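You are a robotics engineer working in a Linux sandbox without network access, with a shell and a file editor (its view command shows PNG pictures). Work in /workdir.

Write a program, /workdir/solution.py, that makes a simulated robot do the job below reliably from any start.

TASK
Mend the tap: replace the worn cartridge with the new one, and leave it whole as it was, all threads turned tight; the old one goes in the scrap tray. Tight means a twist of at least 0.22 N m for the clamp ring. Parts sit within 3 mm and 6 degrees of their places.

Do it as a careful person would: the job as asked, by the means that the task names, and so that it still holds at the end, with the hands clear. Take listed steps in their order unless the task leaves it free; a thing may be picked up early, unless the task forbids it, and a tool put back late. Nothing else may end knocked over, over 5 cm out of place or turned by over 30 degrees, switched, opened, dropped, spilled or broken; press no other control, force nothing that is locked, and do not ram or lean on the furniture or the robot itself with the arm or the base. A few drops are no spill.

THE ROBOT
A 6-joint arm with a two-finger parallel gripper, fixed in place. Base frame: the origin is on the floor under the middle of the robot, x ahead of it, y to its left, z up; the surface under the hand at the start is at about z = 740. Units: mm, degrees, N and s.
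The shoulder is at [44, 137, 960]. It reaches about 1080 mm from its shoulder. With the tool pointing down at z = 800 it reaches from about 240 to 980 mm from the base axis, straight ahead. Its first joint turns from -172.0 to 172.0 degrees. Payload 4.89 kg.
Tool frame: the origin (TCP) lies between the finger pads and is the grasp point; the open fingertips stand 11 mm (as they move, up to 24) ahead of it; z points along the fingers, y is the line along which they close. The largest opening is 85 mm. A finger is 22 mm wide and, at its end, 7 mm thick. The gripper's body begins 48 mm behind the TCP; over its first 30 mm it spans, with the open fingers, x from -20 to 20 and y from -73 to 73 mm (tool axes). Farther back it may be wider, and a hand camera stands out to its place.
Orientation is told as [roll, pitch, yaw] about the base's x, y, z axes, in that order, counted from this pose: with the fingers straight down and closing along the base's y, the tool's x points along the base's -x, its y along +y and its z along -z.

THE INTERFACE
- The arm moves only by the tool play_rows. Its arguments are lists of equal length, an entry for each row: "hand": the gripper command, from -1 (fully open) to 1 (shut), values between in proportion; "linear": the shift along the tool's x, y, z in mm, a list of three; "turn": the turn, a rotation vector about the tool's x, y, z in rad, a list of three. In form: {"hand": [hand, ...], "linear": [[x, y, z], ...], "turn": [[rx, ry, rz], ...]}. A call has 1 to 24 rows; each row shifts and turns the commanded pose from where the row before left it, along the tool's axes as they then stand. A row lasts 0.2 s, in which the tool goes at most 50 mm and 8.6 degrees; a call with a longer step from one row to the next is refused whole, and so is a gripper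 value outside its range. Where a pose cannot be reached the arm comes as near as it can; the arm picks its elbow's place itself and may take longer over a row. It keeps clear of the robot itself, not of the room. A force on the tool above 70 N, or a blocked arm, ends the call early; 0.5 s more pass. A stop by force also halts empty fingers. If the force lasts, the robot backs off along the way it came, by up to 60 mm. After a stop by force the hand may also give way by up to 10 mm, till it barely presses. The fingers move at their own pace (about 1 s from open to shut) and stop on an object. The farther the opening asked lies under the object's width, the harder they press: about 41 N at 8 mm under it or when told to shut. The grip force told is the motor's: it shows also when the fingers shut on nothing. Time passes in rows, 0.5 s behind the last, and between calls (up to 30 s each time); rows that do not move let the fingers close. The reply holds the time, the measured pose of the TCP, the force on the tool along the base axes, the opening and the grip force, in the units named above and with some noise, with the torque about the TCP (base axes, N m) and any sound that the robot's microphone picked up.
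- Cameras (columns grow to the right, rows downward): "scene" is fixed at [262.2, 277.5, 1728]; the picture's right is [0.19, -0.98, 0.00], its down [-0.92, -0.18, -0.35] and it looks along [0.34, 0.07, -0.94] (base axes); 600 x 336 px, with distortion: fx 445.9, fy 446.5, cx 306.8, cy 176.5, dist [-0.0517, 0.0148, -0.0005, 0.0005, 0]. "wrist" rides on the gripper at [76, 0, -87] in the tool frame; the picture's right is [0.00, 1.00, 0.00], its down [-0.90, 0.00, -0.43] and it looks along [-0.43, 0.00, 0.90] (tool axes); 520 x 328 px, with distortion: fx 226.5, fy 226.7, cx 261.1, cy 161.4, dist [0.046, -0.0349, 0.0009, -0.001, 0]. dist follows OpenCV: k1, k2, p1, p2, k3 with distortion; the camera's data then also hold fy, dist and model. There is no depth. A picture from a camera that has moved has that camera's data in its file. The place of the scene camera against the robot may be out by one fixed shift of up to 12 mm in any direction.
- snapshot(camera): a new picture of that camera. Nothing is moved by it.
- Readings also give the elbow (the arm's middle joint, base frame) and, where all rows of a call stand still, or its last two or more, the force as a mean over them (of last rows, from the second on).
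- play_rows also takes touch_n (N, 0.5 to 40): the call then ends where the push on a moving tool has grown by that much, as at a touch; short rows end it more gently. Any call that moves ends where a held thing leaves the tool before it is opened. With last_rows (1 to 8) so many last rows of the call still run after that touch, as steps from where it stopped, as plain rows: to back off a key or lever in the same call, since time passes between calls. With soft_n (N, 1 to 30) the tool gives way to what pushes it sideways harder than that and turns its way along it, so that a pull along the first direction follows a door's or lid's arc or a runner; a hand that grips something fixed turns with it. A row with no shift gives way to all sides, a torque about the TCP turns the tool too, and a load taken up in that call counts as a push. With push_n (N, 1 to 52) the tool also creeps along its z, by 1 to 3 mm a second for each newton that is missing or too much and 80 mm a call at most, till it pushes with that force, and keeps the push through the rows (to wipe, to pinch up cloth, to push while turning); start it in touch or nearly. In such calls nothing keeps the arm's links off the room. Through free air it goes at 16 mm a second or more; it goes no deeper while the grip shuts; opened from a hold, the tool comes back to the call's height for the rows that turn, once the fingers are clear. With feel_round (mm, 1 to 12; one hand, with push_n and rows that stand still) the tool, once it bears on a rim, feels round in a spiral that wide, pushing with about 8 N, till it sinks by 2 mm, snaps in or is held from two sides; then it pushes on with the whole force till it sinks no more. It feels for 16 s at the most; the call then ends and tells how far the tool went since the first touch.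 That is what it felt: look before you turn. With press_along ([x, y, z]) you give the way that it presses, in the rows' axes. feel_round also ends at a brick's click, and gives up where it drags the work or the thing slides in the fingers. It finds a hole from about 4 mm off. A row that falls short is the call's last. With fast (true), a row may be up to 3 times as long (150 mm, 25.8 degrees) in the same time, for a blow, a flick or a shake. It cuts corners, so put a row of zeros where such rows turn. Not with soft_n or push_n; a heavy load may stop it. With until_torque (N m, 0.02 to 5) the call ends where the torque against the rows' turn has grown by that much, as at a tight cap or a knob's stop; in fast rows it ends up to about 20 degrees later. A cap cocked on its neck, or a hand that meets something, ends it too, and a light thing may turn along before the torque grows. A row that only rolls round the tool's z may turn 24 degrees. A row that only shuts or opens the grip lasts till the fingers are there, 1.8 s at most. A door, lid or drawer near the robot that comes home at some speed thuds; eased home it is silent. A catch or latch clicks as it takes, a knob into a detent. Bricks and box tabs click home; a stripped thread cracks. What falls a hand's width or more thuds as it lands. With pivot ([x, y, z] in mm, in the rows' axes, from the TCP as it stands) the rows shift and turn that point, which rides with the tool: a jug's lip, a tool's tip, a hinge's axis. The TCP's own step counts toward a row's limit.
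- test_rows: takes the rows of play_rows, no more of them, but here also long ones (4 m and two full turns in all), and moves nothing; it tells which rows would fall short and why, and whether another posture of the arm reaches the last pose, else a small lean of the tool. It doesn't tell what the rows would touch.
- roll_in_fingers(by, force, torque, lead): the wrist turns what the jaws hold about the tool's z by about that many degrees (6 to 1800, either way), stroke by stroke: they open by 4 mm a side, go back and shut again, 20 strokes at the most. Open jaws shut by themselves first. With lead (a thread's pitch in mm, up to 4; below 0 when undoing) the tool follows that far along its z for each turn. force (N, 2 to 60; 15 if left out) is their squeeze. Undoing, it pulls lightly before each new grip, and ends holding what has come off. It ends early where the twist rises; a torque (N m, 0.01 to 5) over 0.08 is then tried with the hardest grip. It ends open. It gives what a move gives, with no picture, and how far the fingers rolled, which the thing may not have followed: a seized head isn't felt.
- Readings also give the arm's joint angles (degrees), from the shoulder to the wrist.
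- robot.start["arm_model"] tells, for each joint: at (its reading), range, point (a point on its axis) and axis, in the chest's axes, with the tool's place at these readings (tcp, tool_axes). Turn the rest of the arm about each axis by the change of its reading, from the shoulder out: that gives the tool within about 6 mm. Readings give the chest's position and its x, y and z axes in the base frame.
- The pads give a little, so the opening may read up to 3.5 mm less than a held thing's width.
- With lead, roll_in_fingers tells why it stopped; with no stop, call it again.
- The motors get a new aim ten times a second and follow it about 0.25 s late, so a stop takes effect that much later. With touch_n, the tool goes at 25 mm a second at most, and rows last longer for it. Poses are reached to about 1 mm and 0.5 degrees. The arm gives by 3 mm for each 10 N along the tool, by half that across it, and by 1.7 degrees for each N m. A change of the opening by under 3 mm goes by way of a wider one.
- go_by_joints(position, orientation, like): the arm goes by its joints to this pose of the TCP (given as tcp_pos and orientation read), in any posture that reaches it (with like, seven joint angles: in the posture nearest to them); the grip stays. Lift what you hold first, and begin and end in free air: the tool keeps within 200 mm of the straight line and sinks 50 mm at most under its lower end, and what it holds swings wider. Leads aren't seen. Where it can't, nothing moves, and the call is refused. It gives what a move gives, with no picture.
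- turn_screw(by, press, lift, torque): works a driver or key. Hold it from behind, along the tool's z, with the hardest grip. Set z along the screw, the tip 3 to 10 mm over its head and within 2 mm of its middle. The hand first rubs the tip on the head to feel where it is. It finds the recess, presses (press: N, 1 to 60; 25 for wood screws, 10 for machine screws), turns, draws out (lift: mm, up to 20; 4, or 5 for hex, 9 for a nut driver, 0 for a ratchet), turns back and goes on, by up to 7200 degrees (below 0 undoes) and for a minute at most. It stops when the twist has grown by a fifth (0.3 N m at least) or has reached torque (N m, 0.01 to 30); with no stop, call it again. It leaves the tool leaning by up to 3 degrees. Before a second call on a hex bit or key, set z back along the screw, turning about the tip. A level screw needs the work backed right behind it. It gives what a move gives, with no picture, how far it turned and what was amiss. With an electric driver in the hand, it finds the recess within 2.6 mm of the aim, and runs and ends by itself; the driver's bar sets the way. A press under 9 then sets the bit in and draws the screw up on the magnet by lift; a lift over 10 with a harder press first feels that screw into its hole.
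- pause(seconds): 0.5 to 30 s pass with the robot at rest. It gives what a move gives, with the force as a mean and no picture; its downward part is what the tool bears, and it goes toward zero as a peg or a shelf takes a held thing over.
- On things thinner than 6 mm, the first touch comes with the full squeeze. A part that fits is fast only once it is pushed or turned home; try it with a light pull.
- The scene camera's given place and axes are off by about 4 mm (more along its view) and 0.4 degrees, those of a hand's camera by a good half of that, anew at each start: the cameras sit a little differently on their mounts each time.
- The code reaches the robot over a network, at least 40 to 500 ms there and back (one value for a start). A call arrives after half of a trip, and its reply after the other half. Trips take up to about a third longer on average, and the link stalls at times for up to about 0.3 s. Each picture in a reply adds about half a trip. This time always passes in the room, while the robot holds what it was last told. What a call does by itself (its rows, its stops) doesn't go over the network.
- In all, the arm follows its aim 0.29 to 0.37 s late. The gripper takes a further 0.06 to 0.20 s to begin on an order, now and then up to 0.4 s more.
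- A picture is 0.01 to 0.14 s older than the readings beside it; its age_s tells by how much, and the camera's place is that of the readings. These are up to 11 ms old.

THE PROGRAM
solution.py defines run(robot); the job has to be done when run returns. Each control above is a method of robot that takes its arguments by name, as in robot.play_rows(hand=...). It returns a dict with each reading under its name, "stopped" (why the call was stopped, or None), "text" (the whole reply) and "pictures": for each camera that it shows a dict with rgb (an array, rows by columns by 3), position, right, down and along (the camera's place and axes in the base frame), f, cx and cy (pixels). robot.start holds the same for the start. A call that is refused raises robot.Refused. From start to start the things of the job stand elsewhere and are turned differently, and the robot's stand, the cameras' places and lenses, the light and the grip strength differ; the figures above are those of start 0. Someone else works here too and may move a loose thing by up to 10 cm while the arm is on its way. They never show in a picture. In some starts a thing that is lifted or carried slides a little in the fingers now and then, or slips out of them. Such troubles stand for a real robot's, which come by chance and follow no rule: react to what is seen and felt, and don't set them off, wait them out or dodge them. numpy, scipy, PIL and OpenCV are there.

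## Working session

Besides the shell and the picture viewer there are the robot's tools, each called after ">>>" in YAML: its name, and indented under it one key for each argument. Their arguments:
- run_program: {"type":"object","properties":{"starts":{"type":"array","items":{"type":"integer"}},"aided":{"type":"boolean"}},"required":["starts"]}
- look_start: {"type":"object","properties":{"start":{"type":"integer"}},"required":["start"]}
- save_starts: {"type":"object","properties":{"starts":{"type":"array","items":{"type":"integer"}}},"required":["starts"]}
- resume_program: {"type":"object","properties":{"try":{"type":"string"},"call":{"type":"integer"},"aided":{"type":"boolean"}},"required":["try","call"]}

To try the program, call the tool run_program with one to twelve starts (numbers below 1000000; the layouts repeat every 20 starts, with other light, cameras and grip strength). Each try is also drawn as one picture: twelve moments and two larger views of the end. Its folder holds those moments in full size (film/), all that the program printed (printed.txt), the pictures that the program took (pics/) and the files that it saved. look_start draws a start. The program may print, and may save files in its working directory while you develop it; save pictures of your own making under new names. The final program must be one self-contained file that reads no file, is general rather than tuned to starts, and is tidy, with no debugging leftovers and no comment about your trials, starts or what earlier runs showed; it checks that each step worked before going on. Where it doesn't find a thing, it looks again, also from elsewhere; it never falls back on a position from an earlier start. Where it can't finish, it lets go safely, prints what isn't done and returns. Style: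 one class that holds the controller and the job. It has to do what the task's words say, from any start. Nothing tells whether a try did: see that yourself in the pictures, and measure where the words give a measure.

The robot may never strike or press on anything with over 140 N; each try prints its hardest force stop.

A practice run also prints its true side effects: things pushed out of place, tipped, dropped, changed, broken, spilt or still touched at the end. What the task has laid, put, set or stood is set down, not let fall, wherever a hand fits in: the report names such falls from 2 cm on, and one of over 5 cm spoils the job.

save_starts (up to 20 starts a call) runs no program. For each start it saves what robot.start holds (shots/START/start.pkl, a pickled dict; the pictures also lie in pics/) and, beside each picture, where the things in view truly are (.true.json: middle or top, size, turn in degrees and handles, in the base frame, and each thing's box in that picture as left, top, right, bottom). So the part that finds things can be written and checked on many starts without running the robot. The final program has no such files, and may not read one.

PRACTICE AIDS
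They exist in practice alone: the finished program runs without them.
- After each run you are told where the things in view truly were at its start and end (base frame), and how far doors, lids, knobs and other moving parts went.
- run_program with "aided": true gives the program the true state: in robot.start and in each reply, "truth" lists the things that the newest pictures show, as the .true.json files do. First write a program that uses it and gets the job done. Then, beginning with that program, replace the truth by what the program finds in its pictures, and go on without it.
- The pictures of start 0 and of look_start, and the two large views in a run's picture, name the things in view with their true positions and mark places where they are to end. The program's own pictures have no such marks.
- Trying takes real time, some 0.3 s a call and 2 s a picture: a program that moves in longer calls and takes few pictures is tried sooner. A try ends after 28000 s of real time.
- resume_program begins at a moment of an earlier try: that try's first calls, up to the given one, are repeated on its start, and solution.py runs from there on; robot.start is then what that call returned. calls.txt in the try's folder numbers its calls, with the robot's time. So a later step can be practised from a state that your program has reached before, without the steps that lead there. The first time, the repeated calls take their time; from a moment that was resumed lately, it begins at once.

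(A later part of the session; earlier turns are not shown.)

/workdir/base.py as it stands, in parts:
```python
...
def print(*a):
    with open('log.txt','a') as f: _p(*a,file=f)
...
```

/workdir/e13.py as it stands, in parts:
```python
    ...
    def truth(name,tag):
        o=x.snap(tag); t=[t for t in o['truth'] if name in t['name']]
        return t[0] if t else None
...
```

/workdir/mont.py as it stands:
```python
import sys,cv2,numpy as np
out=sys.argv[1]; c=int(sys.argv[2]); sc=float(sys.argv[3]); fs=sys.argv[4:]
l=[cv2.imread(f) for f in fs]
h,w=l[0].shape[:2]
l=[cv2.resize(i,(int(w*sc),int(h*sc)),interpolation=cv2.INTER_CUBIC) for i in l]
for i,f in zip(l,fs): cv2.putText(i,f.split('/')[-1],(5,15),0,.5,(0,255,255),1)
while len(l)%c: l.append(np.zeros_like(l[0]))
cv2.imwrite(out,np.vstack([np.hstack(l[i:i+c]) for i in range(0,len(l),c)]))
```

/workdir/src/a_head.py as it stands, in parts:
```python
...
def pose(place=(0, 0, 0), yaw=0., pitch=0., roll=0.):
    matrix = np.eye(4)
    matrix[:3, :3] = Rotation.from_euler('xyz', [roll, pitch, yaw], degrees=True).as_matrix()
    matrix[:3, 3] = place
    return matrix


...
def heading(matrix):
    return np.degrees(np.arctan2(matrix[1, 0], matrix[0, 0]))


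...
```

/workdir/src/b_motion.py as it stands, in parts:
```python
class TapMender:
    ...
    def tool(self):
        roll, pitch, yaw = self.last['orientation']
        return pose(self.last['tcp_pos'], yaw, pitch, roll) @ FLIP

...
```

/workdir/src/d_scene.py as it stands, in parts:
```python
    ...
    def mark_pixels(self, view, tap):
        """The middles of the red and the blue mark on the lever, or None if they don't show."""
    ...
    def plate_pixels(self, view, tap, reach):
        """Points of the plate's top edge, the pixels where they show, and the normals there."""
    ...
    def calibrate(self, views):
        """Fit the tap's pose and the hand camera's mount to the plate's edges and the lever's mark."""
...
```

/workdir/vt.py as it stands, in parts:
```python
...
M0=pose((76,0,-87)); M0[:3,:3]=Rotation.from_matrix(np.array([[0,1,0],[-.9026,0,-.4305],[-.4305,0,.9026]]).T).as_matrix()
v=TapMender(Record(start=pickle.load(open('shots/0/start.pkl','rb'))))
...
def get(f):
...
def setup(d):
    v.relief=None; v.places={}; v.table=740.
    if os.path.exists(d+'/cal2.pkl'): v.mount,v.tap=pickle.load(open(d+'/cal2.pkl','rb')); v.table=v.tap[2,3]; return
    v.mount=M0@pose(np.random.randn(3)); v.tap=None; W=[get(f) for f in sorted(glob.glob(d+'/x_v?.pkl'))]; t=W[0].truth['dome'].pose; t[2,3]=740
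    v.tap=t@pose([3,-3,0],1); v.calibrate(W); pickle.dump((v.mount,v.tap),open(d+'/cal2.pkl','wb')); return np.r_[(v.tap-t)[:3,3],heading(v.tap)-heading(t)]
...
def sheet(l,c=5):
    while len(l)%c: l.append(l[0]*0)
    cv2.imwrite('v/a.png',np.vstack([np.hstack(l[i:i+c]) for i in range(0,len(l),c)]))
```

```bash
cd /workdir; cat src/d_scene.py; cat vt.py; cat t.py
```

```text
    # --------------------------------------------------------------- the place

    def find_tap(self):
        """Find the tap in the scene picture or else by looking round, and confirm it from above."""
        yaw = self.aim[3]
        round_trip = [550 * np.array([np.cos(a), np.sin(a)]) for a in np.radians([30, -20, -70, 80])]
        for place in [None] + round_trip:
            views = [self.look('scene')]
            if place is not None:
                views.append(self.view_from(place, HIGH, np.degrees(np.arctan2(place[1], place[0]))))
            leads = [self.search(view, 'tap', blob, 45)[0] for view in views
                     for blob in self.blobs(view, 'tap', (200, 0), 1000, 5)
                     if 300 < np.linalg.norm(blob[:2]) < 1000]
            for lead in sorted(leads, key=lambda fit: -fit.score)[:2]:
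                view = self.view_from(lead.pose[:3, 3], HIGH, heading(lead.pose))
                fit = self.search(view, 'tap', lead.pose[:3, 3], 45)[0]
                if fit.score > .6 and self.mark_pixels(view, fit.pose) is not None:
                    self.tap = fit.pose
                    return
        raise RuntimeError('the tap was not found')

    def mark_pixels(self, view, tap):
        """The middles of the red and the blue mark on the lever, or None if they don't show."""
        red, green, blue = cv2.split(view.rgb)
        rows, columns = np.indices(red.shape)
        u, v, depth = self.project(view, [(x, y, THINGS['tap'].mark) for x, y, _ in MARK], tap)
        near = np.hypot(columns - u.mean(), rows - v.mean()) < 14 * view.focal[0] / depth[0]
        pixels = []
        for colour, shade in (('red', red - np.maximum(green, blue) - abs(green - blue) / 2),
                              ('blue', blue - red)):
            if (view.colours[colour] * near).max() < .15:
                return None
            weight = np.clip(shade * near / (shade * near).max() - .3, 0, .4)
            pixels.append(ndimage.center_of_mass(weight)[::-1])
        return np.array(pixels) if np.dot(pixels[0] - np.array(pixels[1]), [u[0] - u[1], v[0] - v[1]]) > 0 else None

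    def plate_pixels(self, view, tap, reach):
        """Points of the plate's top edge, the pixels where they show, and the normals there."""
        sides = np.repeat([[1, 0, 0], [-1, 0, 0], [0, 1, 0], [0, -1, 0]], 25, axis=0)
        along = np.cross([0, 0, 1], sides)
        points = (sides + along * np.tile(np.linspace(-.9, .9, 25), 4)[:, None] + [0, 0, 1]) * PLATE
        here, there = (np.transpose(self.project(view, p, tap)[:2]) for p in (points, points + along))
        normals = (there - here)[:, ::-1] * [-1, 1] / np.linalg.norm(there - here, axis=1)[:, None]
        offsets = np.arange(-reach - 3, reach + 3.1, .25)
        strip = self.pick_pixels(view.rgb, *np.moveaxis(here[:, None] + offsets[:, None] * normals[:, None], -1, 0))
        warmth = 1.5 * strip[..., 0] - strip[..., 2]
        rise = (np.roll(warmth, -3, 1) - np.roll(warmth, 3, 1)) * (abs(offsets) <= reach)
        peak = np.clip(rise.argmax(1), 10, len(offsets) - 11)
        inner, outer = (strip[np.arange(len(peak)), peak + shift] for shift in (-10, 10))
        weight = np.maximum(rise - rise.max(1)[:, None] / 2, 0) * (abs(offsets - offsets[peak, None]) < 2)
        eye = (np.linalg.inv(tap) @ view.camera)[:3, 3]
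        good = ((((eye - points) * sides).sum(1) < 0) & (outer[:, 0] > 1.25 * outer[:, 2])
                & (inner[:, 0] < 1.2 * inner[:, 2] + 3) & (inner[:, 0] < .65 * outer[:, 0])
                & (inner[:, 0] > 0) & (weight.sum(1) > 0))
        shift = (weight[good] @ offsets) / weight[good].sum(1)
        return points[good], here[good] + shift[:, None] * normals[good], normals[good]

    def calibrate(self, views):
        """Fit the tap's pose and the hand camera's mount to the plate's edges and the lever's mark."""
        mount, tap = self.mount, self.tap
        mark = [(x, y, THINGS['tap'].mark) for x, y, _ in MARK]

        def adopt(change):
            self.mount = mount @ nudges(change[None, :6])[0]
            self.tap = tap @ pose(change[6:9], change[9])
            for view in views:
                view.camera = view.tool @ self.mount

        def misfit(change, sightings):
            adopt(change)
            terms = [change * [.03, .03, .03, .3, .3, .3, 0, 0, .5, 0]]
            for view, (points, pixels, normals), spots in sightings:
                shown = np.transpose(self.project(view, [*points, *mark], self.tap, float)[:2])
                terms.append(((shown[:-2] - pixels) * normals).sum(1))
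                if spots is not None:
                    terms.append(2 * (shown[-2:] - spots).ravel())
            return np.concatenate(terms)

        change = np.zeros(10)
        for reach in (9, 4, 2):
            sightings = [(view, self.plate_pixels(view, self.tap, reach), self.mark_pixels(view, self.tap))
                         for view in views]
            fit = optimize.least_squares(misfit, change, args=(sightings,), loss='soft_l1', f_scale=.3)
            change = fit.x
            adopt(change)
        if len(fit.fun) < 100 or np.median(abs(fit.fun)) > .4:
            self.mount, self.tap = mount, None
            raise RuntimeError('the tap could not be measured')
        self.table = self.tap[2, 3]

    def measure_tap(self):
        """Find the tap and measure it, and the hand's camera with it, from several sides."""
        self.find_tap()
        sight = (self.mount @ [0, 0, 190, 1])[:3]
        views = []
        for yaw, pitch in ((0, 0), (-80, 0), (-80, 20), (0, -20), (80, 0)):
            tool = self.tap @ pose((0, 0, 90), yaw, pitch) @ FLIP @ pose(-sight)
            if self.reachable(tool):
                self.move(tool)
                views.append(self.look())
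        self.calibrate(views)

    def look_round(self):
        """Pictures of the table from high up, from one place after another."""
        for place in apply(self.tap, [(0, 0, 0), (-20, -220, 0), (-190, 0, 0), (-20, 220, 0)]):
            yield self.view_from(place, HIGH, heading(self.tap))

    def survey(self):
        """Map the bare table and the big things on it, and find the tray and the new cartridge."""
        views = list(self.look_round())
        wood = np.any([self.overhead(view, 'wood', self.tap[:2, 3], MAP, self.table)[0] > .5
                       for view in views], axis=0)
        self.bare = CELL * ndimage.distance_transform_edt(~ndimage.binary_opening(~wood))
        span = np.arange(-MAP, MAP + 1, CELL)
        cells = (lattice(span, span) + self.tap[:2, 3])
        # The tap and the tray are big too, but their shapes are known.
        known = np.linalg.norm(cells - self.tap[:2, 3], axis=1).reshape(wood.shape) < 105
        for view in views:
            red = self.overhead(view, 'red', self.tap[:2, 3], MAP, self.table)[0] > .5
            known |= ndimage.binary_dilation(ndimage.binary_opening(red, iterations=3), iterations=2) & ~wood
        core = CELL * ndimage.distance_transform_edt(~wood & ~known) > 28
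        big = CELL * ndimage.distance_transform_edt(~core) <= 28
        self.relief = np.minimum(2 * CELL * ndimage.distance_transform_edt(big), 280)
        for name in ('tray', 'new'):
            fits = self.sightings(views, name)
            if fits:
                self.places[name] = fits[0]
            else:
                self.locate(name)

    def map_at(self, image, places):
        cell = np.round((places[..., :2] - self.tap[:2, 3] + MAP) / CELL).astype(int)
        return image[tuple(np.moveaxis(np.clip(cell, 0, len(image) - 1), -1, 0))]

    def inside(self, placed, places, half_sides):
        """Which places lie over a rectangle about a pose."""
        return (abs(((places - placed[:3, 3]) @ placed[:3, :3])[..., :2]) < half_sides).all(-1)

    def ground(self, places):
        """The height of what a thing would rest on at these places."""
        height = np.zeros(places.shape[:-1])
        if self.relief is not None:
            height = np.maximum(self.map_at(self.relief, places) - 16, 0)
            height = np.where(self.inside(self.tap, places, PLATE[:2]), 18, height)
        if 'tray' in self.places:
            height = np.where(self.inside(self.places['tray'].pose, places, (62, 47)), 4, height)
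        return self.table + height

    def obstacles(self, loose, without):
        """Points on the surfaces of the things that are in the way."""
        rows, columns = np.nonzero((self.relief > 0) & (np.indices(self.relief.shape).sum(0) % 2 == 0))
        clouds = [np.c_[rows * CELL - MAP, columns * CELL - MAP, self.relief[rows, columns]] + self.tap[:3, 3]]
        if loose:
            tap = self.shapes['tap']
            clouds.append(apply(self.tap, np.vstack([tap.face[tap.face[:, 2] < 115], tap.edge[tap.edge[:, 2] < 115]])))
            for name, found in self.places.items():
                shape = self.shapes[name]
                if name != without:
                    clouds.append(apply(found.pose, shape.edge if name == 'tray' else shape.face))
        return spatial.cKDTree(np.vstack(clouds))

    def hand_points(self, opening):
        """Points on the surfaces of the gripper and of the part in it, in the tool frame."""
        clouds = []
        for low, high in self.hand_boxes(opening):
            gap = 8 if high[2] > -30 else 16
            points = lattice(*(np.linspace(a, b, int((b - a) / gap) + 2) for a, b in zip(low, high)))
            clouds.append(points[((points == low) | (points == high)).any(1)])
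        if self.held:
            clouds.append(apply(self.in_hand, self.shapes[self.held].face[::3]))
        return np.vstack(clouds)

    def clearance(self, tools, opening, loose=True, without=None):
        return self.clearances([tools], opening, loose, without)[0]

    def clearances(self, ways, opening, loose=True, without=None):
        """For each list of tool poses, how near the hand comes to an obstacle (40 at the most)."""
        tree, points = self.obstacles(loose, without), self.hand_points(opening)
        return np.array([min(tree.query(apply(np.array(tools), points), distance_upper_bound=40)[0].min(), 40)
                         for tools in ways])

    def choose(self, ways, opening, enough, without=None):
        """Of lists of tool poses, given the likeliest first, a reachable one with room enough."""
        room = np.minimum(self.clearances(ways, opening, without=without), enough)
        for index in np.argsort(-np.round(room / 2), kind='stable')[:25]:
            first = ways[index][0]
            over = pose((0, 0, max(self.table + CLEAR - first[2, 3], 0))) @ first
            if self.reachable(over, *ways[index]):
                return ways[index], room[index]
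        raise RuntimeError('no way within reach was found')

    def spots(self, margin):
        """Places on the bare table this far from anything else, the nearest to the tap first."""
        span = np.arange(-320, 321, 20)
        places = apply(self.tap, lattice(span, span, [0]))
        distance = np.linalg.norm(places[:, :2], axis=1)
        free = (self.map_at(self.bare, places) > margin) & (distance > 380) & (distance < 880)
        for name, found in self.places.items():
            if name != self.held:
                points = apply(found.pose, self.shapes[name].edge[::4])
                free &= spatial.distance.cdist(places[:, :2], points[:, :2]).min(1) > margin
        cost = np.linalg.norm(places - self.tap[:3, 3], axis=1) + .2 * distance
        return places[free][np.argsort(cost[free])]

    # ------------------------------------------------------------ loose things

    def sightings(self, views, name, middle=None, reach=MAP):
        """Fits of a thing wherever these views show its colour, the best first."""
        middle = self.tap[:3, 3] if middle is None else middle
        fits = [self.search(view, name, blob, 55 if name == 'lever' else 30)[0]
                for view in views for blob in self.blobs(view, name, middle, reach, 6)
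                if not self.accounted(blob, name)]
        return sorted((fit for fit in fits if fit.score > .4), key=lambda fit: -fit.score)

    def accounted(self, place, name):
        """Whether another part is known to stand at this place."""
        return any(np.linalg.norm((apply(found.pose, self.shapes[other].face) - place)[:, :2], axis=1).min() < 8
                   for other, found in self.places.items() if other not in (name, 'tray'))

    def inspect(self, name, lead):
        """Look closely at a lead. Gives the view, and the fit if the thing is really there."""
        place = np.r_[lead.pose[:2, 3], self.table]
        yaw = heading(lead.pose) if name == 'lever' else heading(self.tap)
        view = self.view_from(place, CLEAR, yaw)
        if lead.stance == 'upright':
            same = {'upright': [pose(yaw=heading(lead.pose))]}
            fit = self.search(view, name, place, 20, same)[0]
            if fit.score > SURE[name] and np.linalg.norm(fit.pose[:2, 3] - place[:2]) < 8:
                return view, fit
        fits = self.search(view, name, place, 40)
        if fits[0].score < .42:
            return view, None
        place = fits[0].pose[:3, 3]
        views = [view, self.view_from(place, CLEAR, self.aim[3] - 110 * np.sign(-self.last['joint angles'][-1] + .01))]
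        for fit in fits:
            vars(fit).update(vars(self.refine(views, name, fit.pose, [2, 2, 2, 5, 5, 5], draws=600)))
        fit = max(fits, key=lambda fit: fit.score)
        return view, fit if fit.score > .5 else None

    def locate(self, name):
        """Where a loose thing is now: it is looked for at its last place, near it, then all round."""
        def leads():
            if name in self.places:
                last = self.places[name]
                yield last
                yield from self.sightings([view], name, last.pose[:3, 3], 160)[:2]
            views = list(self.look_round())
            yield from self.sightings(views, name)[:4]
            yield from self.sightings([self.look('scene')], name)[:2]

        for lead in leads():
            view, fit = self.inspect(name, lead)
            if fit:
                self.places[name] = fit
                return fit
        self.places.pop(name, None)
        raise RuntimeError(f'the {THINGS[name].title} was not found')

import pickle,glob,time,sys,os
exec(''.join(open(f).read() for f in sorted(glob.glob('src/[a-e]_*.py'))))
np.set_printoptions(suppress=True,linewidth=200,precision=2)
M0=pose((76,0,-87)); M0[:3,:3]=Rotation.from_matrix(np.array([[0,1,0],[-.9026,0,-.4305],[-.4305,0,.9026]]).T).as_matrix()
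v=TapMender(Record(start=pickle.load(open('shots/0/start.pkl','rb'))))
NAME={'new cartridge':'new','worn cartridge':'worn','dome cover':'dome','clamp ring':'ring','tap lever':'lever','scrap tray':'tray'}
def get(f):
    d=pickle.load(open(f,'rb')); v.last={'opening':d['opening']}
    T=np.eye(4); T[:3,:3]=d['R']; T[:3,3]=d['p']; w=v.digest(d['pic'],T if d['pic']['f']<300 else None)
    w.truth={}
    for t in d['truth'] or []:
        if t['name'] in NAME:
            n=NAME[t['name']]; c=np.array([*t['centre'][:2],t['foot_top_z'][0]]); yaw=t['yaw']+90*(n!='tray')
            if n=='lever': c[:2]+=33.5*np.array([np.cos(np.radians(yaw)),np.sin(np.radians(yaw))])*(1 if t['tilt']<90 else -1)
            w.truth[n]=Record(pose=pose(c,yaw),tilt=t['tilt'],centre=np.array(t['centre']))
    return w
def setup(d):
    v.relief=None; v.places={}; v.table=740.
    if os.path.exists(d+'/cal2.pkl'): v.mount,v.tap=pickle.load(open(d+'/cal2.pkl','rb')); v.table=v.tap[2,3]; return
    v.mount=M0@pose(np.random.randn(3)); v.tap=None; W=[get(f) for f in sorted(glob.glob(d+'/x_v?.pkl'))]; t=W[0].truth['dome'].pose; t[2,3]=740
    v.tap=t@pose([3,-3,0],1); v.calibrate(W); pickle.dump((v.mount,v.tap),open(d+'/cal2.pkl','wb')); return np.r_[(v.tap-t)[:3,3],heading(v.tap)-heading(t)]
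def draw(w,name,P,half=60,txt=''):
    e=v.expect(w,name,P); u,r,d=v.project(w,e.edge,P); c=np.array([u.mean(),r.mean()]).astype(int); x0,y0=np.clip(c,0,[520,328])-half
    im=np.pad(w.rgb,((200,200),(200,200),(0,0)))[y0+200:y0+200+2*half,x0+200:x0+200+2*half,::-1]; im=cv2.resize((255*(im/255)**.7).astype(np.uint8),(372,372),interpolation=cv2.INTER_CUBIC); sc=372/(2*half)
    seen=v.pick_pixels(w.depth,u[None],r[None])[0]>d-2
    for a,b,s in zip(u,r,seen): cv2.circle(im,(int((a-x0+.5)*sc),int((b-y0+.5)*sc)),1,(0,255,0) if s else (0,0,255),-1)
    cv2.putText(im,txt,(3,14),0,.5,(0,255,255),1); return im
def sheet(l,c=5):
    while len(l)%c: l.append(l[0]*0)
    cv2.imwrite('v/a.png',np.vstack([np.hstack(l[i:i+c]) for i in range(0,len(l),c)]))
from vt import *
E=[setup(d) for d in sorted(glob.glob('runs/01[236]_start*'))]
E=np.array([e for e in E if e is not None]); print(len(E),E.mean(0),E.std(0),abs(E).max(0))
setup('runs/013_start24'); L=[]
for tag in ('v1','v2','w0','d3','n3','t0'):
    w=get(f'runs/013_start24/x_{tag}.pkl'); im=(255*(w.rgb[...,::-1]/255)**.6).astype(np.uint8); m=(w.depth<8e3).astype(np.uint8); im[(m-cv2.erode(m,np.ones((3,3))))>0]=(0,255,0); L.append(im)
sheet(L,3)
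```

```bash
cd /workdir; cat base.py; echo ------; cat e13.py; ls runs | tr '\n' ' '; ls runs/*/cal2.pkl | tr '\n' ' '
```

```text
import numpy as np, cv2, pickle, json
from scipy.spatial.transform import Rotation as Rot
R0=np.diag([-1.,1.,-1.])
def ori(r,p,y): return Rot.from_euler('xyz',[r,p,y],degrees=True).as_matrix()@R0
_p=print
def print(*a):
    with open('log.txt','a') as f: _p(*a,file=f)
class Abort(Exception): pass
class X:
    def __init__(s,robot):
        s.r=robot; s.last=robot.start; s.hand=-1.; s.quiet=False; s.sync()
    @property
    def p(s): return np.array(s.last['tcp_pos'],float)
    @property
    def R(s): return ori(*s.last['orientation'])
    @property
    def e(s):
        r,p,y=s.last['orientation']; j=s.last['joint angles']; g=j[0]-j[6]
        return np.array([r,p,y+360*round((g-y)/360)])
    def sync(s): s.ap=s.p; s.ae=s.e
    def call(s,name,**k):
        o=getattr(s.r,name)(**k)
        if 'tcp_pos' in o: s.last=o
        ex=[l for l in o['text'].split('\n') if not l.startswith(('t:','tcp_pos','orientation','wrist_force','torque:','opening','finger_force','joint','elbow','chest','mean force'))]
        ex=[e.replace('the force on the tool changed by as much as was asked','TOUCH').split('; the commanded')[0][:300] for e in ex]
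        if not s.quiet or ex: print(name[:4],{a:b for a,b in k.items() if a not in('hand','linear','turn')} or '',o.get('t'),o.get('tcp_pos'),o.get('orientation'),'F',o.get('mean force',o.get('wrist_force')),'T',o.get('torque'),'w',o.get('opening'),o.get('finger_force'),ex or '')
        if 'out of reach' in o['text']: raise Abort()
        return o
    def go(s,p,yaw=None,pitch=0,step=45,ang=8,hold=0,hand=None,ease=True,**k):
        if hand is not None: s.hand=hand
        e0=s.ae; e1=np.array([0,pitch,e0[2] if yaw is None else yaw]); p0=s.ap; d=np.array(p,float)-p0; D=np.linalg.norm(d)
        n=int(max(1,np.ceil(D/step),np.ceil(np.linalg.norm(e1-e0)/ang)))
        u=list(np.arange(1,n+1)/n)
        if ease and D/n>6: u=u[:-1]+[1-v/D for v in (14,4,1) if v<D/n*.7]+[1]
        L=[];T=[];Rc=ori(*e0);u0=0
        for v in u:
            Rn=ori(*(e0+(e1-e0)*v))
            L.append((Rc.T@d*(v-u0)).tolist()); T.append(Rot.from_matrix(Rc.T@Rn).as_rotvec().tolist()); Rc=Rn;u0=v
        for i in range(hold): L.append([0,0,0]); T.append([0,0,0])
        for i in range(0,len(L),24):
            o=s.call('play_rows',hand=[s.hand]*len(L[i:i+24]),linear=L[i:i+24],turn=T[i:i+24],**k)
            if o['stopped']: break
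        if o['stopped']:
            v=np.clip((s.p-p0)@d/D**2,0,1); s.ap=p0+d*v; s.ae=e0+(e1-e0)*v
            if 'measured one' in o['text']: s.sync()
        else:
            s.errs.append(s.p-p); s.ap=p+.3*(s.p-p); s.ae=e1+.3*(s.e-e1)
        return o
    errs=[]
    def rel(s,lin=(0,0,0),n=1,hold=0,roll=0,**k):
        l=(s.R.T@np.array(lin,float)/n).tolist()
        return s.call('play_rows',hand=[s.hand]*(n+hold),linear=[l]*n+[[0,0,0]]*hold,turn=[[0,0,float(np.radians(roll)/n)]]*n+[[0,0,0]]*hold,**k)
    def grip(s,w,n=1):
        s.hand=float(np.clip(1-2*w/85,-1,1))
        return s.call('play_rows',hand=[s.hand]*n,linear=[[0,0,0]]*n,turn=[[0,0,0]]*n)
    def snap(s,tag,cam='wrist',only=''):
        o=s.r.snapshot(camera=cam)
        pic=o['pictures'][cam]
        pickle.dump(dict(pic=pic,p=s.p,R=s.R,truth=o.get('truth'),opening=s.last['opening']),open(f'x_{tag}.pkl','wb'))
        cv2.imwrite(f'x_{tag}.png',pic['rgb'][...,::-1])
        if o.get('truth') and only: print(tag,'truth',[(t['name'][:6],t.get('centre'),t['yaw'],t.get('tilt')) for t in o['truth'] if any(w in t['name'] for w in only.split())])
        return o
    def look(s,target,dist,yaw,pitch):
        cam=np.array([76,0,-87.]); al=np.array([-.43,0,.9026])
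        return s.go(np.array(target)-ori(0,pitch,yaw)@(cam+dist*al),yaw,pitch,hold=1)
def run(robot):
    try: main(X(robot))
    except Abort: print('ABORT')
    print('err rms',np.sqrt(np.mean(np.square(X.errs),0)).round(2))
------
def main(x):
    x.quiet=True
    T={t['name']:t for t in x.r.start['truth']}
    tap=np.array(T['dome cover']['centre'][:2]); yaw=T['dome cover']['yaw']+90
    cart=np.array(T['new cartridge']['centre'][:2])
    a=np.radians(yaw); M=np.array([[np.cos(a),-np.sin(a)],[np.sin(a),np.cos(a)]])
    rng=np.random.default_rng(int(abs(x.p.sum()*10+x.r.start['pictures']['scene']['f']*100)))
    def truth(name,tag):
        o=x.snap(tag); t=[t for t in o['truth'] if name in t['name']]
        return t[0] if t else None
    def survey(name,tag):
        x.grip(85); x.go([*x.p[:2],1000],yaw); x.go([*(tap+M@[-170,0]),1080],yaw); t=truth(name,tag+'A')
        print(tag,t and (t['centre'],t['yaw'],t['tilt']))
        if t and t['centre'][2]>700 and np.hypot(*t['centre'][:2])<900 and (M.T@(t['centre'][:2]-tap))[0]<110:
            x.go([*t['centre'][:2],930],yaw); x.snap(tag+'a'); x.go([*t['centre'][:2],930],yaw+rng.choice([-90,90,135])); x.snap(tag+'b'); x.go(x.p,yaw)
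        return t
    def take(z,w,wd): x.go([*tap,930],yaw,hand=1-w/42.5); x.go([*tap,z],yaw); x.grip(wd-4); x.go([*tap,930],step=15)
    def drop(name,v,tag):
        p=tap+M@v; x.go([*p,915],yaw+rng.uniform(-30,120),pitch=rng.choice([0,40,60,70])); x.grip(80); x.call('pause',seconds=2); x.go([*p,930]); survey(name,tag)
    def turn(deg,per,dz=0,**k):
        n=int(np.ceil(abs(deg)/per)); 
        return x.call('play_rows',hand=[x.hand]*n,linear=[[0,0,-dz/n]]*n,turn=[[0,0,float(-np.radians(deg)/n)]]*n,**k)
    def at(g,y,pi,**k):
        # grip point 8 mm ahead of the TCP, kept on a line by short legs
        e0=x.ae[1]; g0=x.ap+ori(*x.ae)@[0,0,8]; n=int(abs(pi-e0)//45.1)+1
        for u in np.arange(1,n+1)/n:
            q=e0+(pi-e0)*u; o=x.go(g0+(g-g0)*u-ori(0,q,y)@[0,0,8],y,q,**k)
        return o
    def ratchet(name,c,y,h0,h1,off,wd,tag):
        Ry=Rot.from_euler('z',y,degrees=True).as_matrix(); off=np.array(off,float)
        g=np.array([*c,740+h0])+Ry@off; g1=np.array([*c,740+h1])+Ry@[off[2],0,-off[0]]
        x.go([*c,930],y,hand=1-(wd+14)/42.5); at(g+[0,0,70],y,-30); o=at(g,y,-30,step=5,touch_n=6); x.snap(tag+'g'); o=x.grip(wd-4); print(tag,'grip',o['opening'],o['finger_force'],o['wrist_force'])
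        at(g+[0,0,30],y,-30); o=at(g1+[0,0,25],y,60); print('  joints',o['joint angles']); o=at(g1-[0,0,5],y,60,step=3,touch_n=3); print('  down',(x.p+x.R@[0,0,8]-g1).round(1))
        x.grip(wd+14); at(g1+[0,0,70],y,60); at(g1+[0,0,150],y,0); x.go([*c,930],y)
        t=truth(name,tag+'a'); print('  ->',t and (t['centre'],t['yaw'],t['tilt']),'aim',c,y)
        if t is None: raise Abort()
        x.go([*c,930],y-rng.uniform(40,120)); x.snap(tag+'b')
        return np.array(t['centre'][:2])
    def flips(name,r,h,zd,tag,end):
        c=tap+M@[-170,150]; y=np.degrees(np.arctan2(c[1],c[0]))+75
        x.go([*c,930],yaw); x.go([*c,zd+20]); x.go([*c,zd-8],step=3,touch_n=4); x.grip(2*r+14); x.go([*c,930])
        for i in range(4):
            c=ratchet(name,c,y,*((h/2,r,[0,0,5]) if i%2==0 else (r,h/2,[-5,0,0])),2*r,f'{tag}{i}')
        x.go([*c,930],yaw); x.go([*c,zd]); x.grip(2*r-4); x.go([*c,930]); drop(name,end,tag)
    x.go([*x.p[:2],1080],0); x.go([*(tap+M@[-170,0]),1080],yaw); x.snap('A'); x.snap('S','scene'); x.go([*tap,1080],yaw); x.snap('h0')
    for lin,tr in (([0,0,100],0),([-900,0,0],0),([0,0,0],-3.)): o=x.r.test_rows(hand=[-1],linear=[lin],turn=[[0,0,tr]]); print({k:v for k,v in o.items()})
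    print(x.last.keys(),x.last.get('pictures',{}).keys())
    for i,(dy,pi,dist) in enumerate(((0,0,190),(-80,0,190),(80,0,190),(0,25,190),(0,-20,190))):
        x.look([*tap,830],dist,yaw+dy,pi); x.snap(f'v{i}')
    take(884,62,42); drop('lever',[0,170],'l')
    mode=rng.integers(3); print('mode',mode)
    take(847,76,56)
    if mode==0: flips('dome',28,33,767,'d',[-100,260])
    else: drop('dome',[-100,260],'d')
    x.go([*tap,930],yaw,hand=-.7); j1=x.last['joint angles'][0]; x.go([*tap,915],j1-150); z=847
    for i in range(4):
        x.go([*tap,z],j1-150); x.grip(0); turn(300,20,1.25); z+=1.25
        if i<3: x.grip(60); turn(-300,24)
        x.sync()
    x.go([*tap,930],step=10); x.grip(45)
    if mode==1: flips('ring',24.3,24,764,'r',[-250,100])
    else: drop('ring',[-250,100],'r')
    take(870,45,24); drop('worn',[-200,-60],'w')
    x.go([*cart,930],yaw,hand=1-45/42.5); t=truth('new','n0'); cart=np.array(t['centre'][:2]); x.go([*cart,802],step=5,touch_n=5); x.grip(20); x.go([*cart,930]); drop('new',[-150,200],'n')
002_start0 003_start0 004_start0 005_start0 006_start0 007_start0 008_start0 009_start0 010_start1 010_start10 010_start11 010_start12 010_start2 010_start3 010_start4 010_start5 010_start6 010_start7 010_start8 010_start9 011_start7 012_start13 012_start14 012_start15 012_start16 012_start17 012_start18 012_start19 012_start20 012_start21 012_start22 012_start27 012_start40 013_start22 013_start23 013_start24 013_start25 013_start26 013_start27 013_start28 013_start29 013_start31 013_start33 013_start34 013_start35 014_start23 014_start25 014_start26 014_start28 014_start29 014_start31 015_start0 015_start23 015_start25 015_start31 015_start33 015_start34 016_start41 016_start42 016_start43 016_start44 016_start45 016_start46 016_start47 016_start48 016_start50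 016_start52 016_start53 016_start55 runs/012_start13/cal2.pkl runs/012_start14/cal2.pkl runs/012_start15/cal2.pkl runs/012_start16/cal2.pkl runs/012_start17/cal2.pkl runs/012_start18/cal2.pkl runs/012_start19/cal2.pkl runs/012_start20/cal2.pkl runs/012_start21/cal2.pkl runs/012_start22/cal2.pkl runs/012_start27/cal2.pkl runs/012_start40/cal2.pkl runs/013_start22/cal2.pkl runs/013_start23/cal2.pkl runs/013_start24/cal2.pkl runs/013_start25/cal2.pkl runs/013_start26/cal2.pkl runs/013_start27/cal2.pkl runs/013_start28/cal2.pkl runs/013_start29/cal2.pkl runs/013_start31/cal2.pkl runs/013_start33/cal2.pkl runs/013_start34/cal2.pkl runs/013_start35/cal2.pkl runs/016_start41/cal2.pkl runs/016_start42/cal2.pkl runs/016_start43/cal2.pkl runs/016_start44/cal2.pkl runs/016_start45/cal2.pkl runs/016_start46/cal2.pkl 
```

```bash
cd /workdir; cat e11.py; for d in runs/01[236]_start*; do echo -n "$d:$(ls $d/x_v?.pkl 2>/dev/null | wc -l) "; done
```

```text
def main(x):
    x.quiet=True
    T={t['name']:t for t in x.r.start['truth']}
    tap=np.array(T['dome cover']['centre'][:2]); yaw=T['dome cover']['yaw']+90
    c=np.array(T['new cartridge']['centre'][:2]); tray=np.array(T['mixer scrap']['top'][:2])
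    a=np.radians(yaw); M=np.array([[np.cos(a),-np.sin(a)],[np.sin(a),np.cos(a)]])
    spots=[tap+M@v for v in ([-90,110],[0,150],[-90,210],[-180,130],[0,-150],[-100,-150])]
    def truth(name,tag):
        o=x.snap(tag); t=[t for t in o['truth'] if name in t['name']]
        return t[0] if t else None
    def carry(name,pts,tag):
        for p,st in pts:
            o=x.go(np.array(p,float),yaw,step=st)
            if o['opening']<3 or o['stopped']:
                print('LOST',name,'going to',p,'at',x.p); x.call('pause',seconds=3); x.grip(85); x.go(np.array([*x.p[:2],1080]),yaw); x.snap(tag+'l',only='lever dome cartridge ring'); x.snap(tag+'s','scene',only='lever dome cartridge ring'); raise Abort()
    def off(name,z,dst,zd,w,tag,grip=True):
        if grip: x.go([*tap,915],yaw,hand=1-w/42.5); x.go([*tap,z],yaw); x.grip(0)
        carry(name,(([*tap,915],15),([*dst,915],45),([*dst,zd+12],45)),tag)
        x.go([*dst,zd-8],yaw,step=3,touch_n=4); x.grip(w); x.go([*dst,915],yaw)
    x.go([*x.p[:2],1080],0); x.go([*tap,1080],yaw)
    off('lever',884,spots[0],763,62,'l'); off('dome',847,spots[1],767,76,'d')
    x.go([*tap,915],yaw); j1=x.last['joint angles'][0]
    def turn(deg,per,dz=0,**k):
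        n=int(np.ceil(abs(deg)/per)); 
        o=x.call('play_rows',hand=[x.hand]*n,linear=[[0,0,-dz/n]]*n,turn=[[0,0,float(-np.radians(deg)/n)]]*n,**k)
        return o
    def st(tag): 
        o=x.last; print(tag,o['t'],(x.p-[*tap,0]).round(1),x.e.round(1),'F',o.get('mean force',o['wrist_force']),'T',o['torque'],o['opening'],o['finger_force'],o['stopped'])
    x.go([*tap,915],j1-150); z=847
    for i in range(7):
        x.go([*tap,z],j1-150); st('open'); x.grip(0); st('grip')
        if i==0:
            for k in range(4): turn(5,2.5); st('  brk')
            turn(280,20,280/240); 
        else: turn(300,20,300/240)
        st('turned'); z+=1.25
        x.rel([0,0,3],hold=3); st('pull'); t=truth('ring',f'u{i}'); print(t)
        f=x.last['wrist_force'][2]
        if f>-3.5:
            x.rel([0,0,3],hold=3); st('pull2')
            if x.last['wrist_force'][2]>-3.5: break
            x.rel([0,0,-3])
        x.rel([0,0,-3]); x.grip(60); turn(-300,24); x.sync()
    else: raise Abort()
    x.rel([0,0,8],n=2,hold=2); st('up'); print(truth('ring','u9'))
    # back on
    x.rel([0,0,-20],n=10,touch_n=5); st('down'); x.rel(hold=5,push_n=6); st('pushed'); print(truth('ring','u10'))
    tot=0
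    for i in range(6):
        done=False; a=0
        while a<299:
            fast=tot<880
            d=min(300-a,150 if fast else 30)
            y0=x.e[2]
            o=turn(-d,15 if fast else 3,-d/240,until_torque=.25); a+=d; tot+=y0-x.e[2]; st(f'  on {tot:.0f}')
            if o['stopped']: done=True; break
        if done: break
        x.grip(60); turn(300,24); x.sync(); x.go([*tap,x.p[2]],j1+150); st('open'); x.grip(0); st('grip')
    print(truth('ring','u11'))
    for k in range(5): x.rel(hold=2); st('  hold'); turn(-2,1); st('  more')
    x.grip(60); st('open'); print(truth('ring','u12'))
runs/012_start13:5 runs/012_start14:5 runs/012_start15:5 runs/012_start16:5 runs/012_start17:5 runs/012_start18:5 runs/012_start19:5 runs/012_start20:5 runs/012_start21:5 runs/012_start22:5 runs/012_start27:5 runs/012_start40:5 runs/013_start22:5 runs/013_start23:5 runs/013_start24:5 runs/013_start25:5 runs/013_start26:5 runs/013_start27:5 runs/013_start28:5 runs/013_start29:5 runs/013_start31:5 runs/013_start33:5 runs/013_start34:5 runs/013_start35:5 runs/016_start41:5 runs/016_start42:5 runs/016_start43:5 runs/016_start44:5 runs/016_start45:5 runs/016_start46:5 runs/016_start47:5 runs/016_start48:5 runs/016_start50:3 runs/016_start52:5 runs/016_start53:5 runs/016_start55:5 
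```

```bash
cd /workdir; cat > t.py <<'E'
from vt import *
for d in sorted(glob.glob('runs/01[236]_start*')):
    v.relief=None; v.places={}; v.table=740.; v.mount=M0@pose(np.random.randn(3)); v.tap=None
    W=[get(f) for f in sorted(glob.glob(d+'/x_v?.pkl'))]
    if 'dome' not in W[0].truth: print(d,'no truth'); continue
    t=W[0].truth['dome'].pose; t[2,3]=740
    v.tap=t@pose([3,-3,0],1); t0=time.time()
    try:
        v.calibrate(W); pickle.dump((v.mount,v.tap),open(d+'/cal2.pkl','wb'))
        print(d,np.r_[(v.tap-t)[:3,3],heading(v.tap)-heading(t)],[len(v.plate_pixels(w,v.tap,2)[0]) for w in W],[v.mark_pixels(w,v.tap) is not None for w in W].count(True),round(time.time()-t0,1))
    except RuntimeError as e: print(d,e,[len(v.plate_pixels(w,t,4)[0]) for w in W])
E
python t.py
```

```text
runs/012_start13 [-0.28  0.31 -0.13  0.18] [48, 40, 42, 78, 48] 5 0.9
runs/012_start14 [-0.12  0.13 -0.1   0.2 ] [48, 38, 42, 81, 48] 5 0.9
runs/012_start15 [-0.02 -0.21 -0.17  0.18] [47, 39, 42, 78, 48] 5 0.7
runs/012_start16 [-0.4   0.01 -0.03  0.06] [48, 39, 44, 77, 49] 5 1.1
runs/012_start17 [-0.21  0.24 -0.29 -0.05] [32, 25, 26, 74, 29] 5 0.7
runs/012_start18 [-0.21  0.19  0.84  0.27] [48, 40, 42, 81, 50] 5 0.9
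runs/012_start19 [-0.09 -0.34 -0.08  0.14] [48, 38, 44, 75, 49] 5 0.8
runs/012_start20 [-0.14 -0.1   0.5  -0.06] [48, 43, 48, 78, 48] 5 0.7
runs/012_start21 [-0.21  0.15  0.45 -0.01] [48, 38, 40, 79, 46] 5 0.9
runs/012_start22 [-0.27  0.1  -0.02  0.06] [49, 38, 43, 80, 49] 5 0.7
runs/012_start27 [-0.11 -0.09  0.    0.23] [48, 40, 44, 77, 49] 5 0.7
runs/012_start40 [ 0.04 -0.16  0.07  0.2 ] [48, 39, 42, 79, 48] 5 0.7
runs/013_start22 [-0.34  0.11  0.27  0.17] [48, 39, 43, 78, 49] 5 0.7
runs/013_start23 [-0.04 -0.09  0.1   0.18] [48, 41, 43, 78, 48] 5 0.7
runs/013_start24 [ 0.04 -0.2   0.15  0.27] [48, 40, 43, 78, 49] 5 0.8
runs/013_start25 [ 0.04 -0.14 -0.14 -0.02] [48, 40, 41, 80, 48] 5 0.7
runs/013_start26 [-0.36  0.27 -0.11  0.26] [45, 39, 37, 80, 48] 5 0.8
runs/013_start27 [-0.09  0.01  0.04  0.17] [48, 39, 44, 77, 49] 5 0.6
runs/013_start28 [-0.19  0.01 -0.02 -0.12] [48, 41, 43, 79, 48] 5 0.7
runs/013_start29 [-0.15 -0.03 -0.35  0.13] [48, 39, 38, 76, 48] 5 0.7
runs/013_start31 [ 0.01 -0.21  0.36  0.15] [46, 38, 42, 78, 45] 5 0.8
runs/013_start33 [-0.   -0.08  0.29 -0.09] [48, 40, 34, 81, 46] 5 0.9
runs/013_start34 [-0.15 -0.15  0.05  0.21] [45, 29, 31, 78, 48] 5 0.7
runs/013_start35 [-0.37  0.07 -0.41  0.03] [48, 38, 41, 80, 48] 5 0.9
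runs/016_start41 [-0.05 -0.15  0.12  0.12] [48, 39, 43, 78, 48] 5 0.7
runs/016_start42 [-0.19 -0.    0.13  0.36] [48, 38, 43, 70, 49] 5 0.7
runs/016_start43 [-0.3   0.02 -0.11 -0.09] [48, 37, 40, 71, 48] 5 0.8
runs/016_start44 [-0.02 -0.11 -0.01  0.01] [47, 39, 42, 80, 48] 5 0.7
runs/016_start45 [0.14 0.02 0.02 0.22] [47, 41, 36, 80, 49] 5 0.6
runs/016_start46 [-0.03 -0.17  0.33 -0.09] [48, 37, 38, 67, 49] 5 0.6
runs/016_start47 the tap could not be measured [8, 3, 2, 6, 2]
runs/016_start48 [-0.23  0.18 -0.07  0.01] [47, 41, 41, 79, 50] 5 0.8
runs/016_start50 [-0.21  0.43  0.01 -0.62] [48, 38, 42] 3 0.5
runs/016_start52 [ 0.03 -0.28 -0.13 -0.11] [48, 38, 42, 82, 49] 5 0.7
runs/016_start53 [-0.05 -0.01  0.19  0.07] [48, 40, 43, 80, 48] 5 0.6
runs/016_start55 [-0.02 -0.08 -0.06  0.22] [48, 40, 43, 79, 48] 5 0.8
```

```bash
cd /workdir; python mont.py v/a.png 3 1 runs/016_start47/x_v0.png runs/016_start47/x_v1.png runs/016_start47/x_v3.png runs/012_start17/x_v0.png runs/012_start17/x_v1.png runs/016_start48/x_v0.png; python - <<'E'
import cv2,numpy as np
for d in ('016_start47','012_start17','016_start48'):
    im=cv2.imread(f'runs/{d}/x_v0.png')[...,::-1]; print(d,np.median(im.reshape(-1,3),0))
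E
```

```text
016_start47 [111.  81.  54.]
012_start17 [109.  82.  56.]
016_start48 [136. 107.  74.]
```

View /workdir/v/a.png

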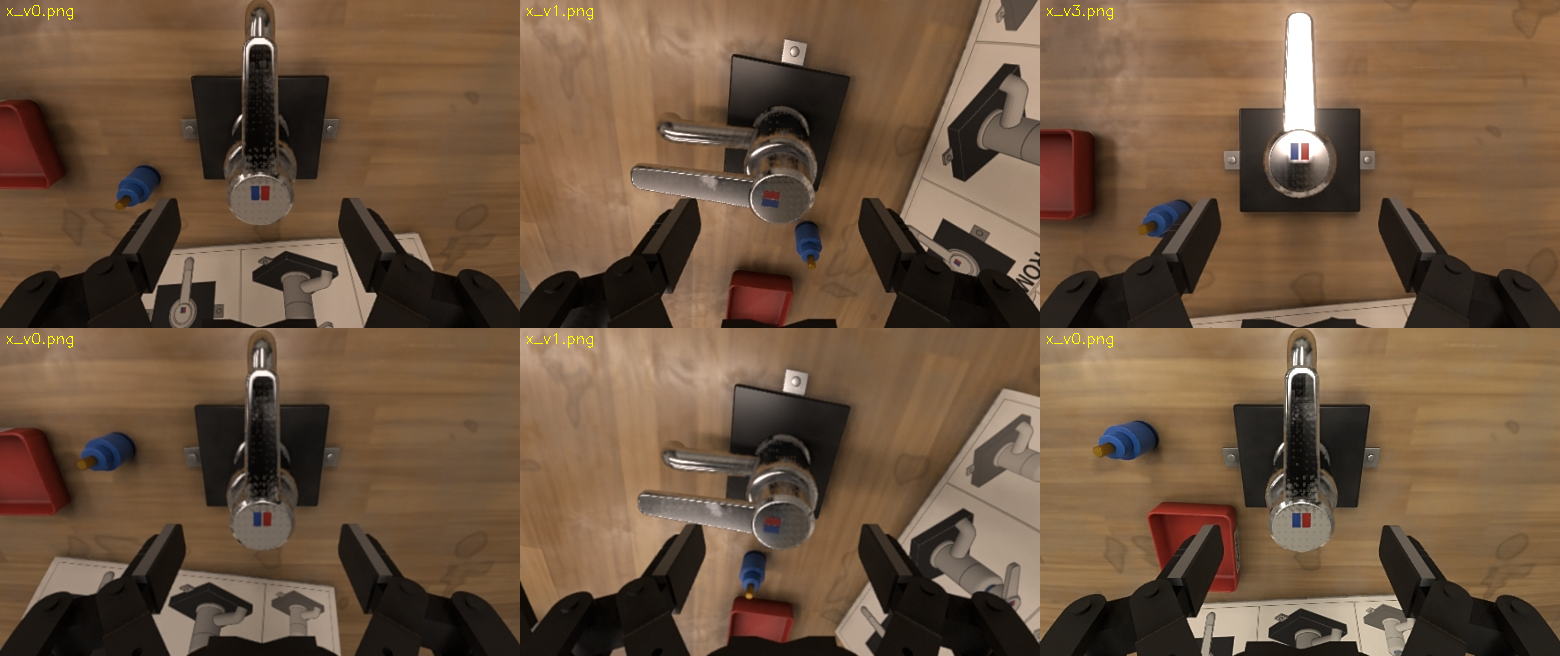

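```bash
cd /workdir; python - <<'E'
s=open('src/d_scene.py').read()
old=s[s.index("        good = ((((eye - points)"):s.index("        shift = (weight[good] @ offsets)")]
new='''        darker = np.log((outer + 6) / (inner + 6))
        good = ((((eye - points) * sides).sum(1) < 0) & (outer[:, 0] > 1.25 * outer[:, 2]) & (inner[:, 0] > 0)
                & (darker[:, 0] > .4) & (darker[:, 0] > darker[:, 2] + .2) & (weight.sum(1) > 0))
'''
open('src/d_scene.py','w').write(s.replace(old,new))
E
python t.py | awk '{print}' | cut -c1-100 | tail -36 | awk 'NR%3==1 || /47|17/'
```

```text
runs/012_start13 [-0.28  0.31 -0.15  0.18] [48, 39, 43, 78, 48] 5 0.4
runs/012_start15 [-0.02 -0.21 -0.17  0.17] [48, 38, 42, 77, 48] 5 0.4
runs/012_start16 [-0.4   0.02 -0.02  0.06] [48, 39, 44, 77, 49] 5 0.4
runs/012_start17 [-0.22  0.28 -0.05 -0.01] [48, 38, 42, 78, 48] 5 0.4
runs/012_start19 [-0.08 -0.34 -0.13  0.14] [48, 38, 44, 75, 48] 5 0.4
runs/012_start21 [-0.19  0.15  0.47 -0.02] [47, 37, 42, 75, 47] 5 0.4
runs/012_start22 [-0.27  0.1  -0.02  0.06] [49, 38, 44, 80, 49] 5 0.4
runs/013_start22 [-0.34  0.11  0.28  0.17] [49, 39, 44, 78, 49] 5 0.4
runs/013_start25 [ 0.04 -0.14 -0.18 -0.03] [48, 37, 42, 77, 47] 5 0.4
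runs/013_start27 [-0.09  0.01  0.04  0.17] [48, 39, 44, 77, 49] 5 0.4
runs/013_start28 [-0.19  0.01  0.01 -0.12] [48, 40, 44, 79, 49] 5 0.4
runs/013_start33 [ 0.   -0.08  0.3  -0.11] [48, 37, 43, 80, 48] 5 0.4
runs/016_start41 [-0.05 -0.15  0.11  0.12] [48, 39, 44, 78, 48] 5 0.4
runs/016_start44 [-0.02 -0.12 -0.02  0.01] [48, 38, 42, 77, 48] 5 0.4
runs/016_start45 [0.16 0.02 0.03 0.21] [48, 37, 40, 75, 47] 5 0.4
runs/016_start46 [-0.04 -0.17  0.32 -0.09] [48, 36, 37, 67, 49] 5 0.4
runs/016_start47 [-0.15  0.18  0.37  0.27] [48, 39, 40, 78, 48] 5 0.4
runs/016_start52 [ 0.03 -0.28 -0.12 -0.1 ] [48, 39, 43, 82, 48] 5 0.4
runs/016_start53 [-0.04 -0.01  0.18  0.07] [48, 39, 44, 80, 47] 5 0.4
```

```bash
cd /workdir; cat > t.py <<'E'
from vt import *
setup('runs/013_start24'); L=[]
for tag in ('l0','d0','r0','w0','t0','n1','n2','n3','n4','r3','r4','d3','d4','l3','l4'):
    w=get(f'runs/013_start24/x_{tag}.pkl'); im=(255*(w.rgb[...,::-1]/255)**.6).astype(np.uint8); m=(w.depth<8e3).astype(np.uint8); im[(m-cv2.erode(m,np.ones((3,3))))>0]=(0,255,0); cv2.putText(im,tag+' z%d'%(w.tool[2,3]-740),(3,14),0,.5,(0,255,255),1); L.append(im[:,60:460])
sheet(L,5)
E
python t.py; cat e12.py
```

```text
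def main(x):
    x.quiet=True
    T={t['name']:t for t in x.r.start['truth']}
    tap=np.array(T['dome cover']['centre'][:2]); yaw=T['dome cover']['yaw']+90
    a=np.radians(yaw); M=np.array([[np.cos(a),-np.sin(a)],[np.sin(a),np.cos(a)]])
    spots=[tap+M@v for v in ([-90,110],[0,150],[-90,210],[-180,130],[0,-150],[-100,-150])]
    def truth(name,tag):
        o=x.snap(tag); t=[t for t in o['truth'] if name in t['name']]
        return t[0] if t else None
    def carry(name,pts,tag):
        for p,st in pts:
            o=x.go(np.array(p,float),yaw,step=st); print(' carry',o['t'],o['opening'],o['finger_force'])
            if o['finger_force']<3 or o['stopped']:
                print('LOST',name,'going to',p,'at',x.p); x.call('pause',seconds=3); x.grip(85); x.go(np.array([*x.p[:2],1080]),yaw); x.snap(tag+'l',only='lever dome cartridge ring'); x.snap(tag+'s','scene'); raise Abort()
    def off(name,z,dst,zd,w,tag,wd):
        x.go([*tap,915],yaw,hand=1-w/42.5); x.go([*tap,z],yaw); o=x.grip(wd-4); print('grip',o['opening'],o['finger_force'])
        carry(name,(([*tap,915],15),([*dst,915],30),([*dst,zd+12],30)),tag)
        print(truth(name,tag+'c'),x.p)
        x.go([*dst,zd-8],yaw,step=3,touch_n=4); x.grip(w); x.go([*dst,915],yaw)
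    x.go([*x.p[:2],1080],0); x.go([*tap,1080],yaw)
    off('lever',884,spots[0],763,62,'l',42); off('dome',847,spots[1],767,76,'d',56)
    x.go([*tap,915],yaw); j1=x.last['joint angles'][0]
    def turn(deg,per,dz=0,**k):
        n=int(np.ceil(abs(deg)/per)); 
        return x.call('play_rows',hand=[x.hand]*n,linear=[[0,0,-dz/n]]*n,turn=[[0,0,float(-np.radians(deg)/n)]]*n,**k)
    def st(tag): 
        o=x.last; print(tag,'yaw %.1f'%x.e[2],'T',o['torque'],o['finger_force'],bool(o['stopped']),'ring',truth('ring','u')['yaw'])
    x.go([*tap,847],yaw); x.grip(0 if int(x.r.start['pictures']['scene']['f']*10)%2 else 44); st('grip')
    turn(40,4); st('undone')
    for T in (.1,.2,.3,.4,.5,.6,.8,1,1.3,1.6):
        o=turn(-48,2,until_torque=T); st(f'until {T}')
        turn(3,1.5); 
        if not o['stopped']: break
```

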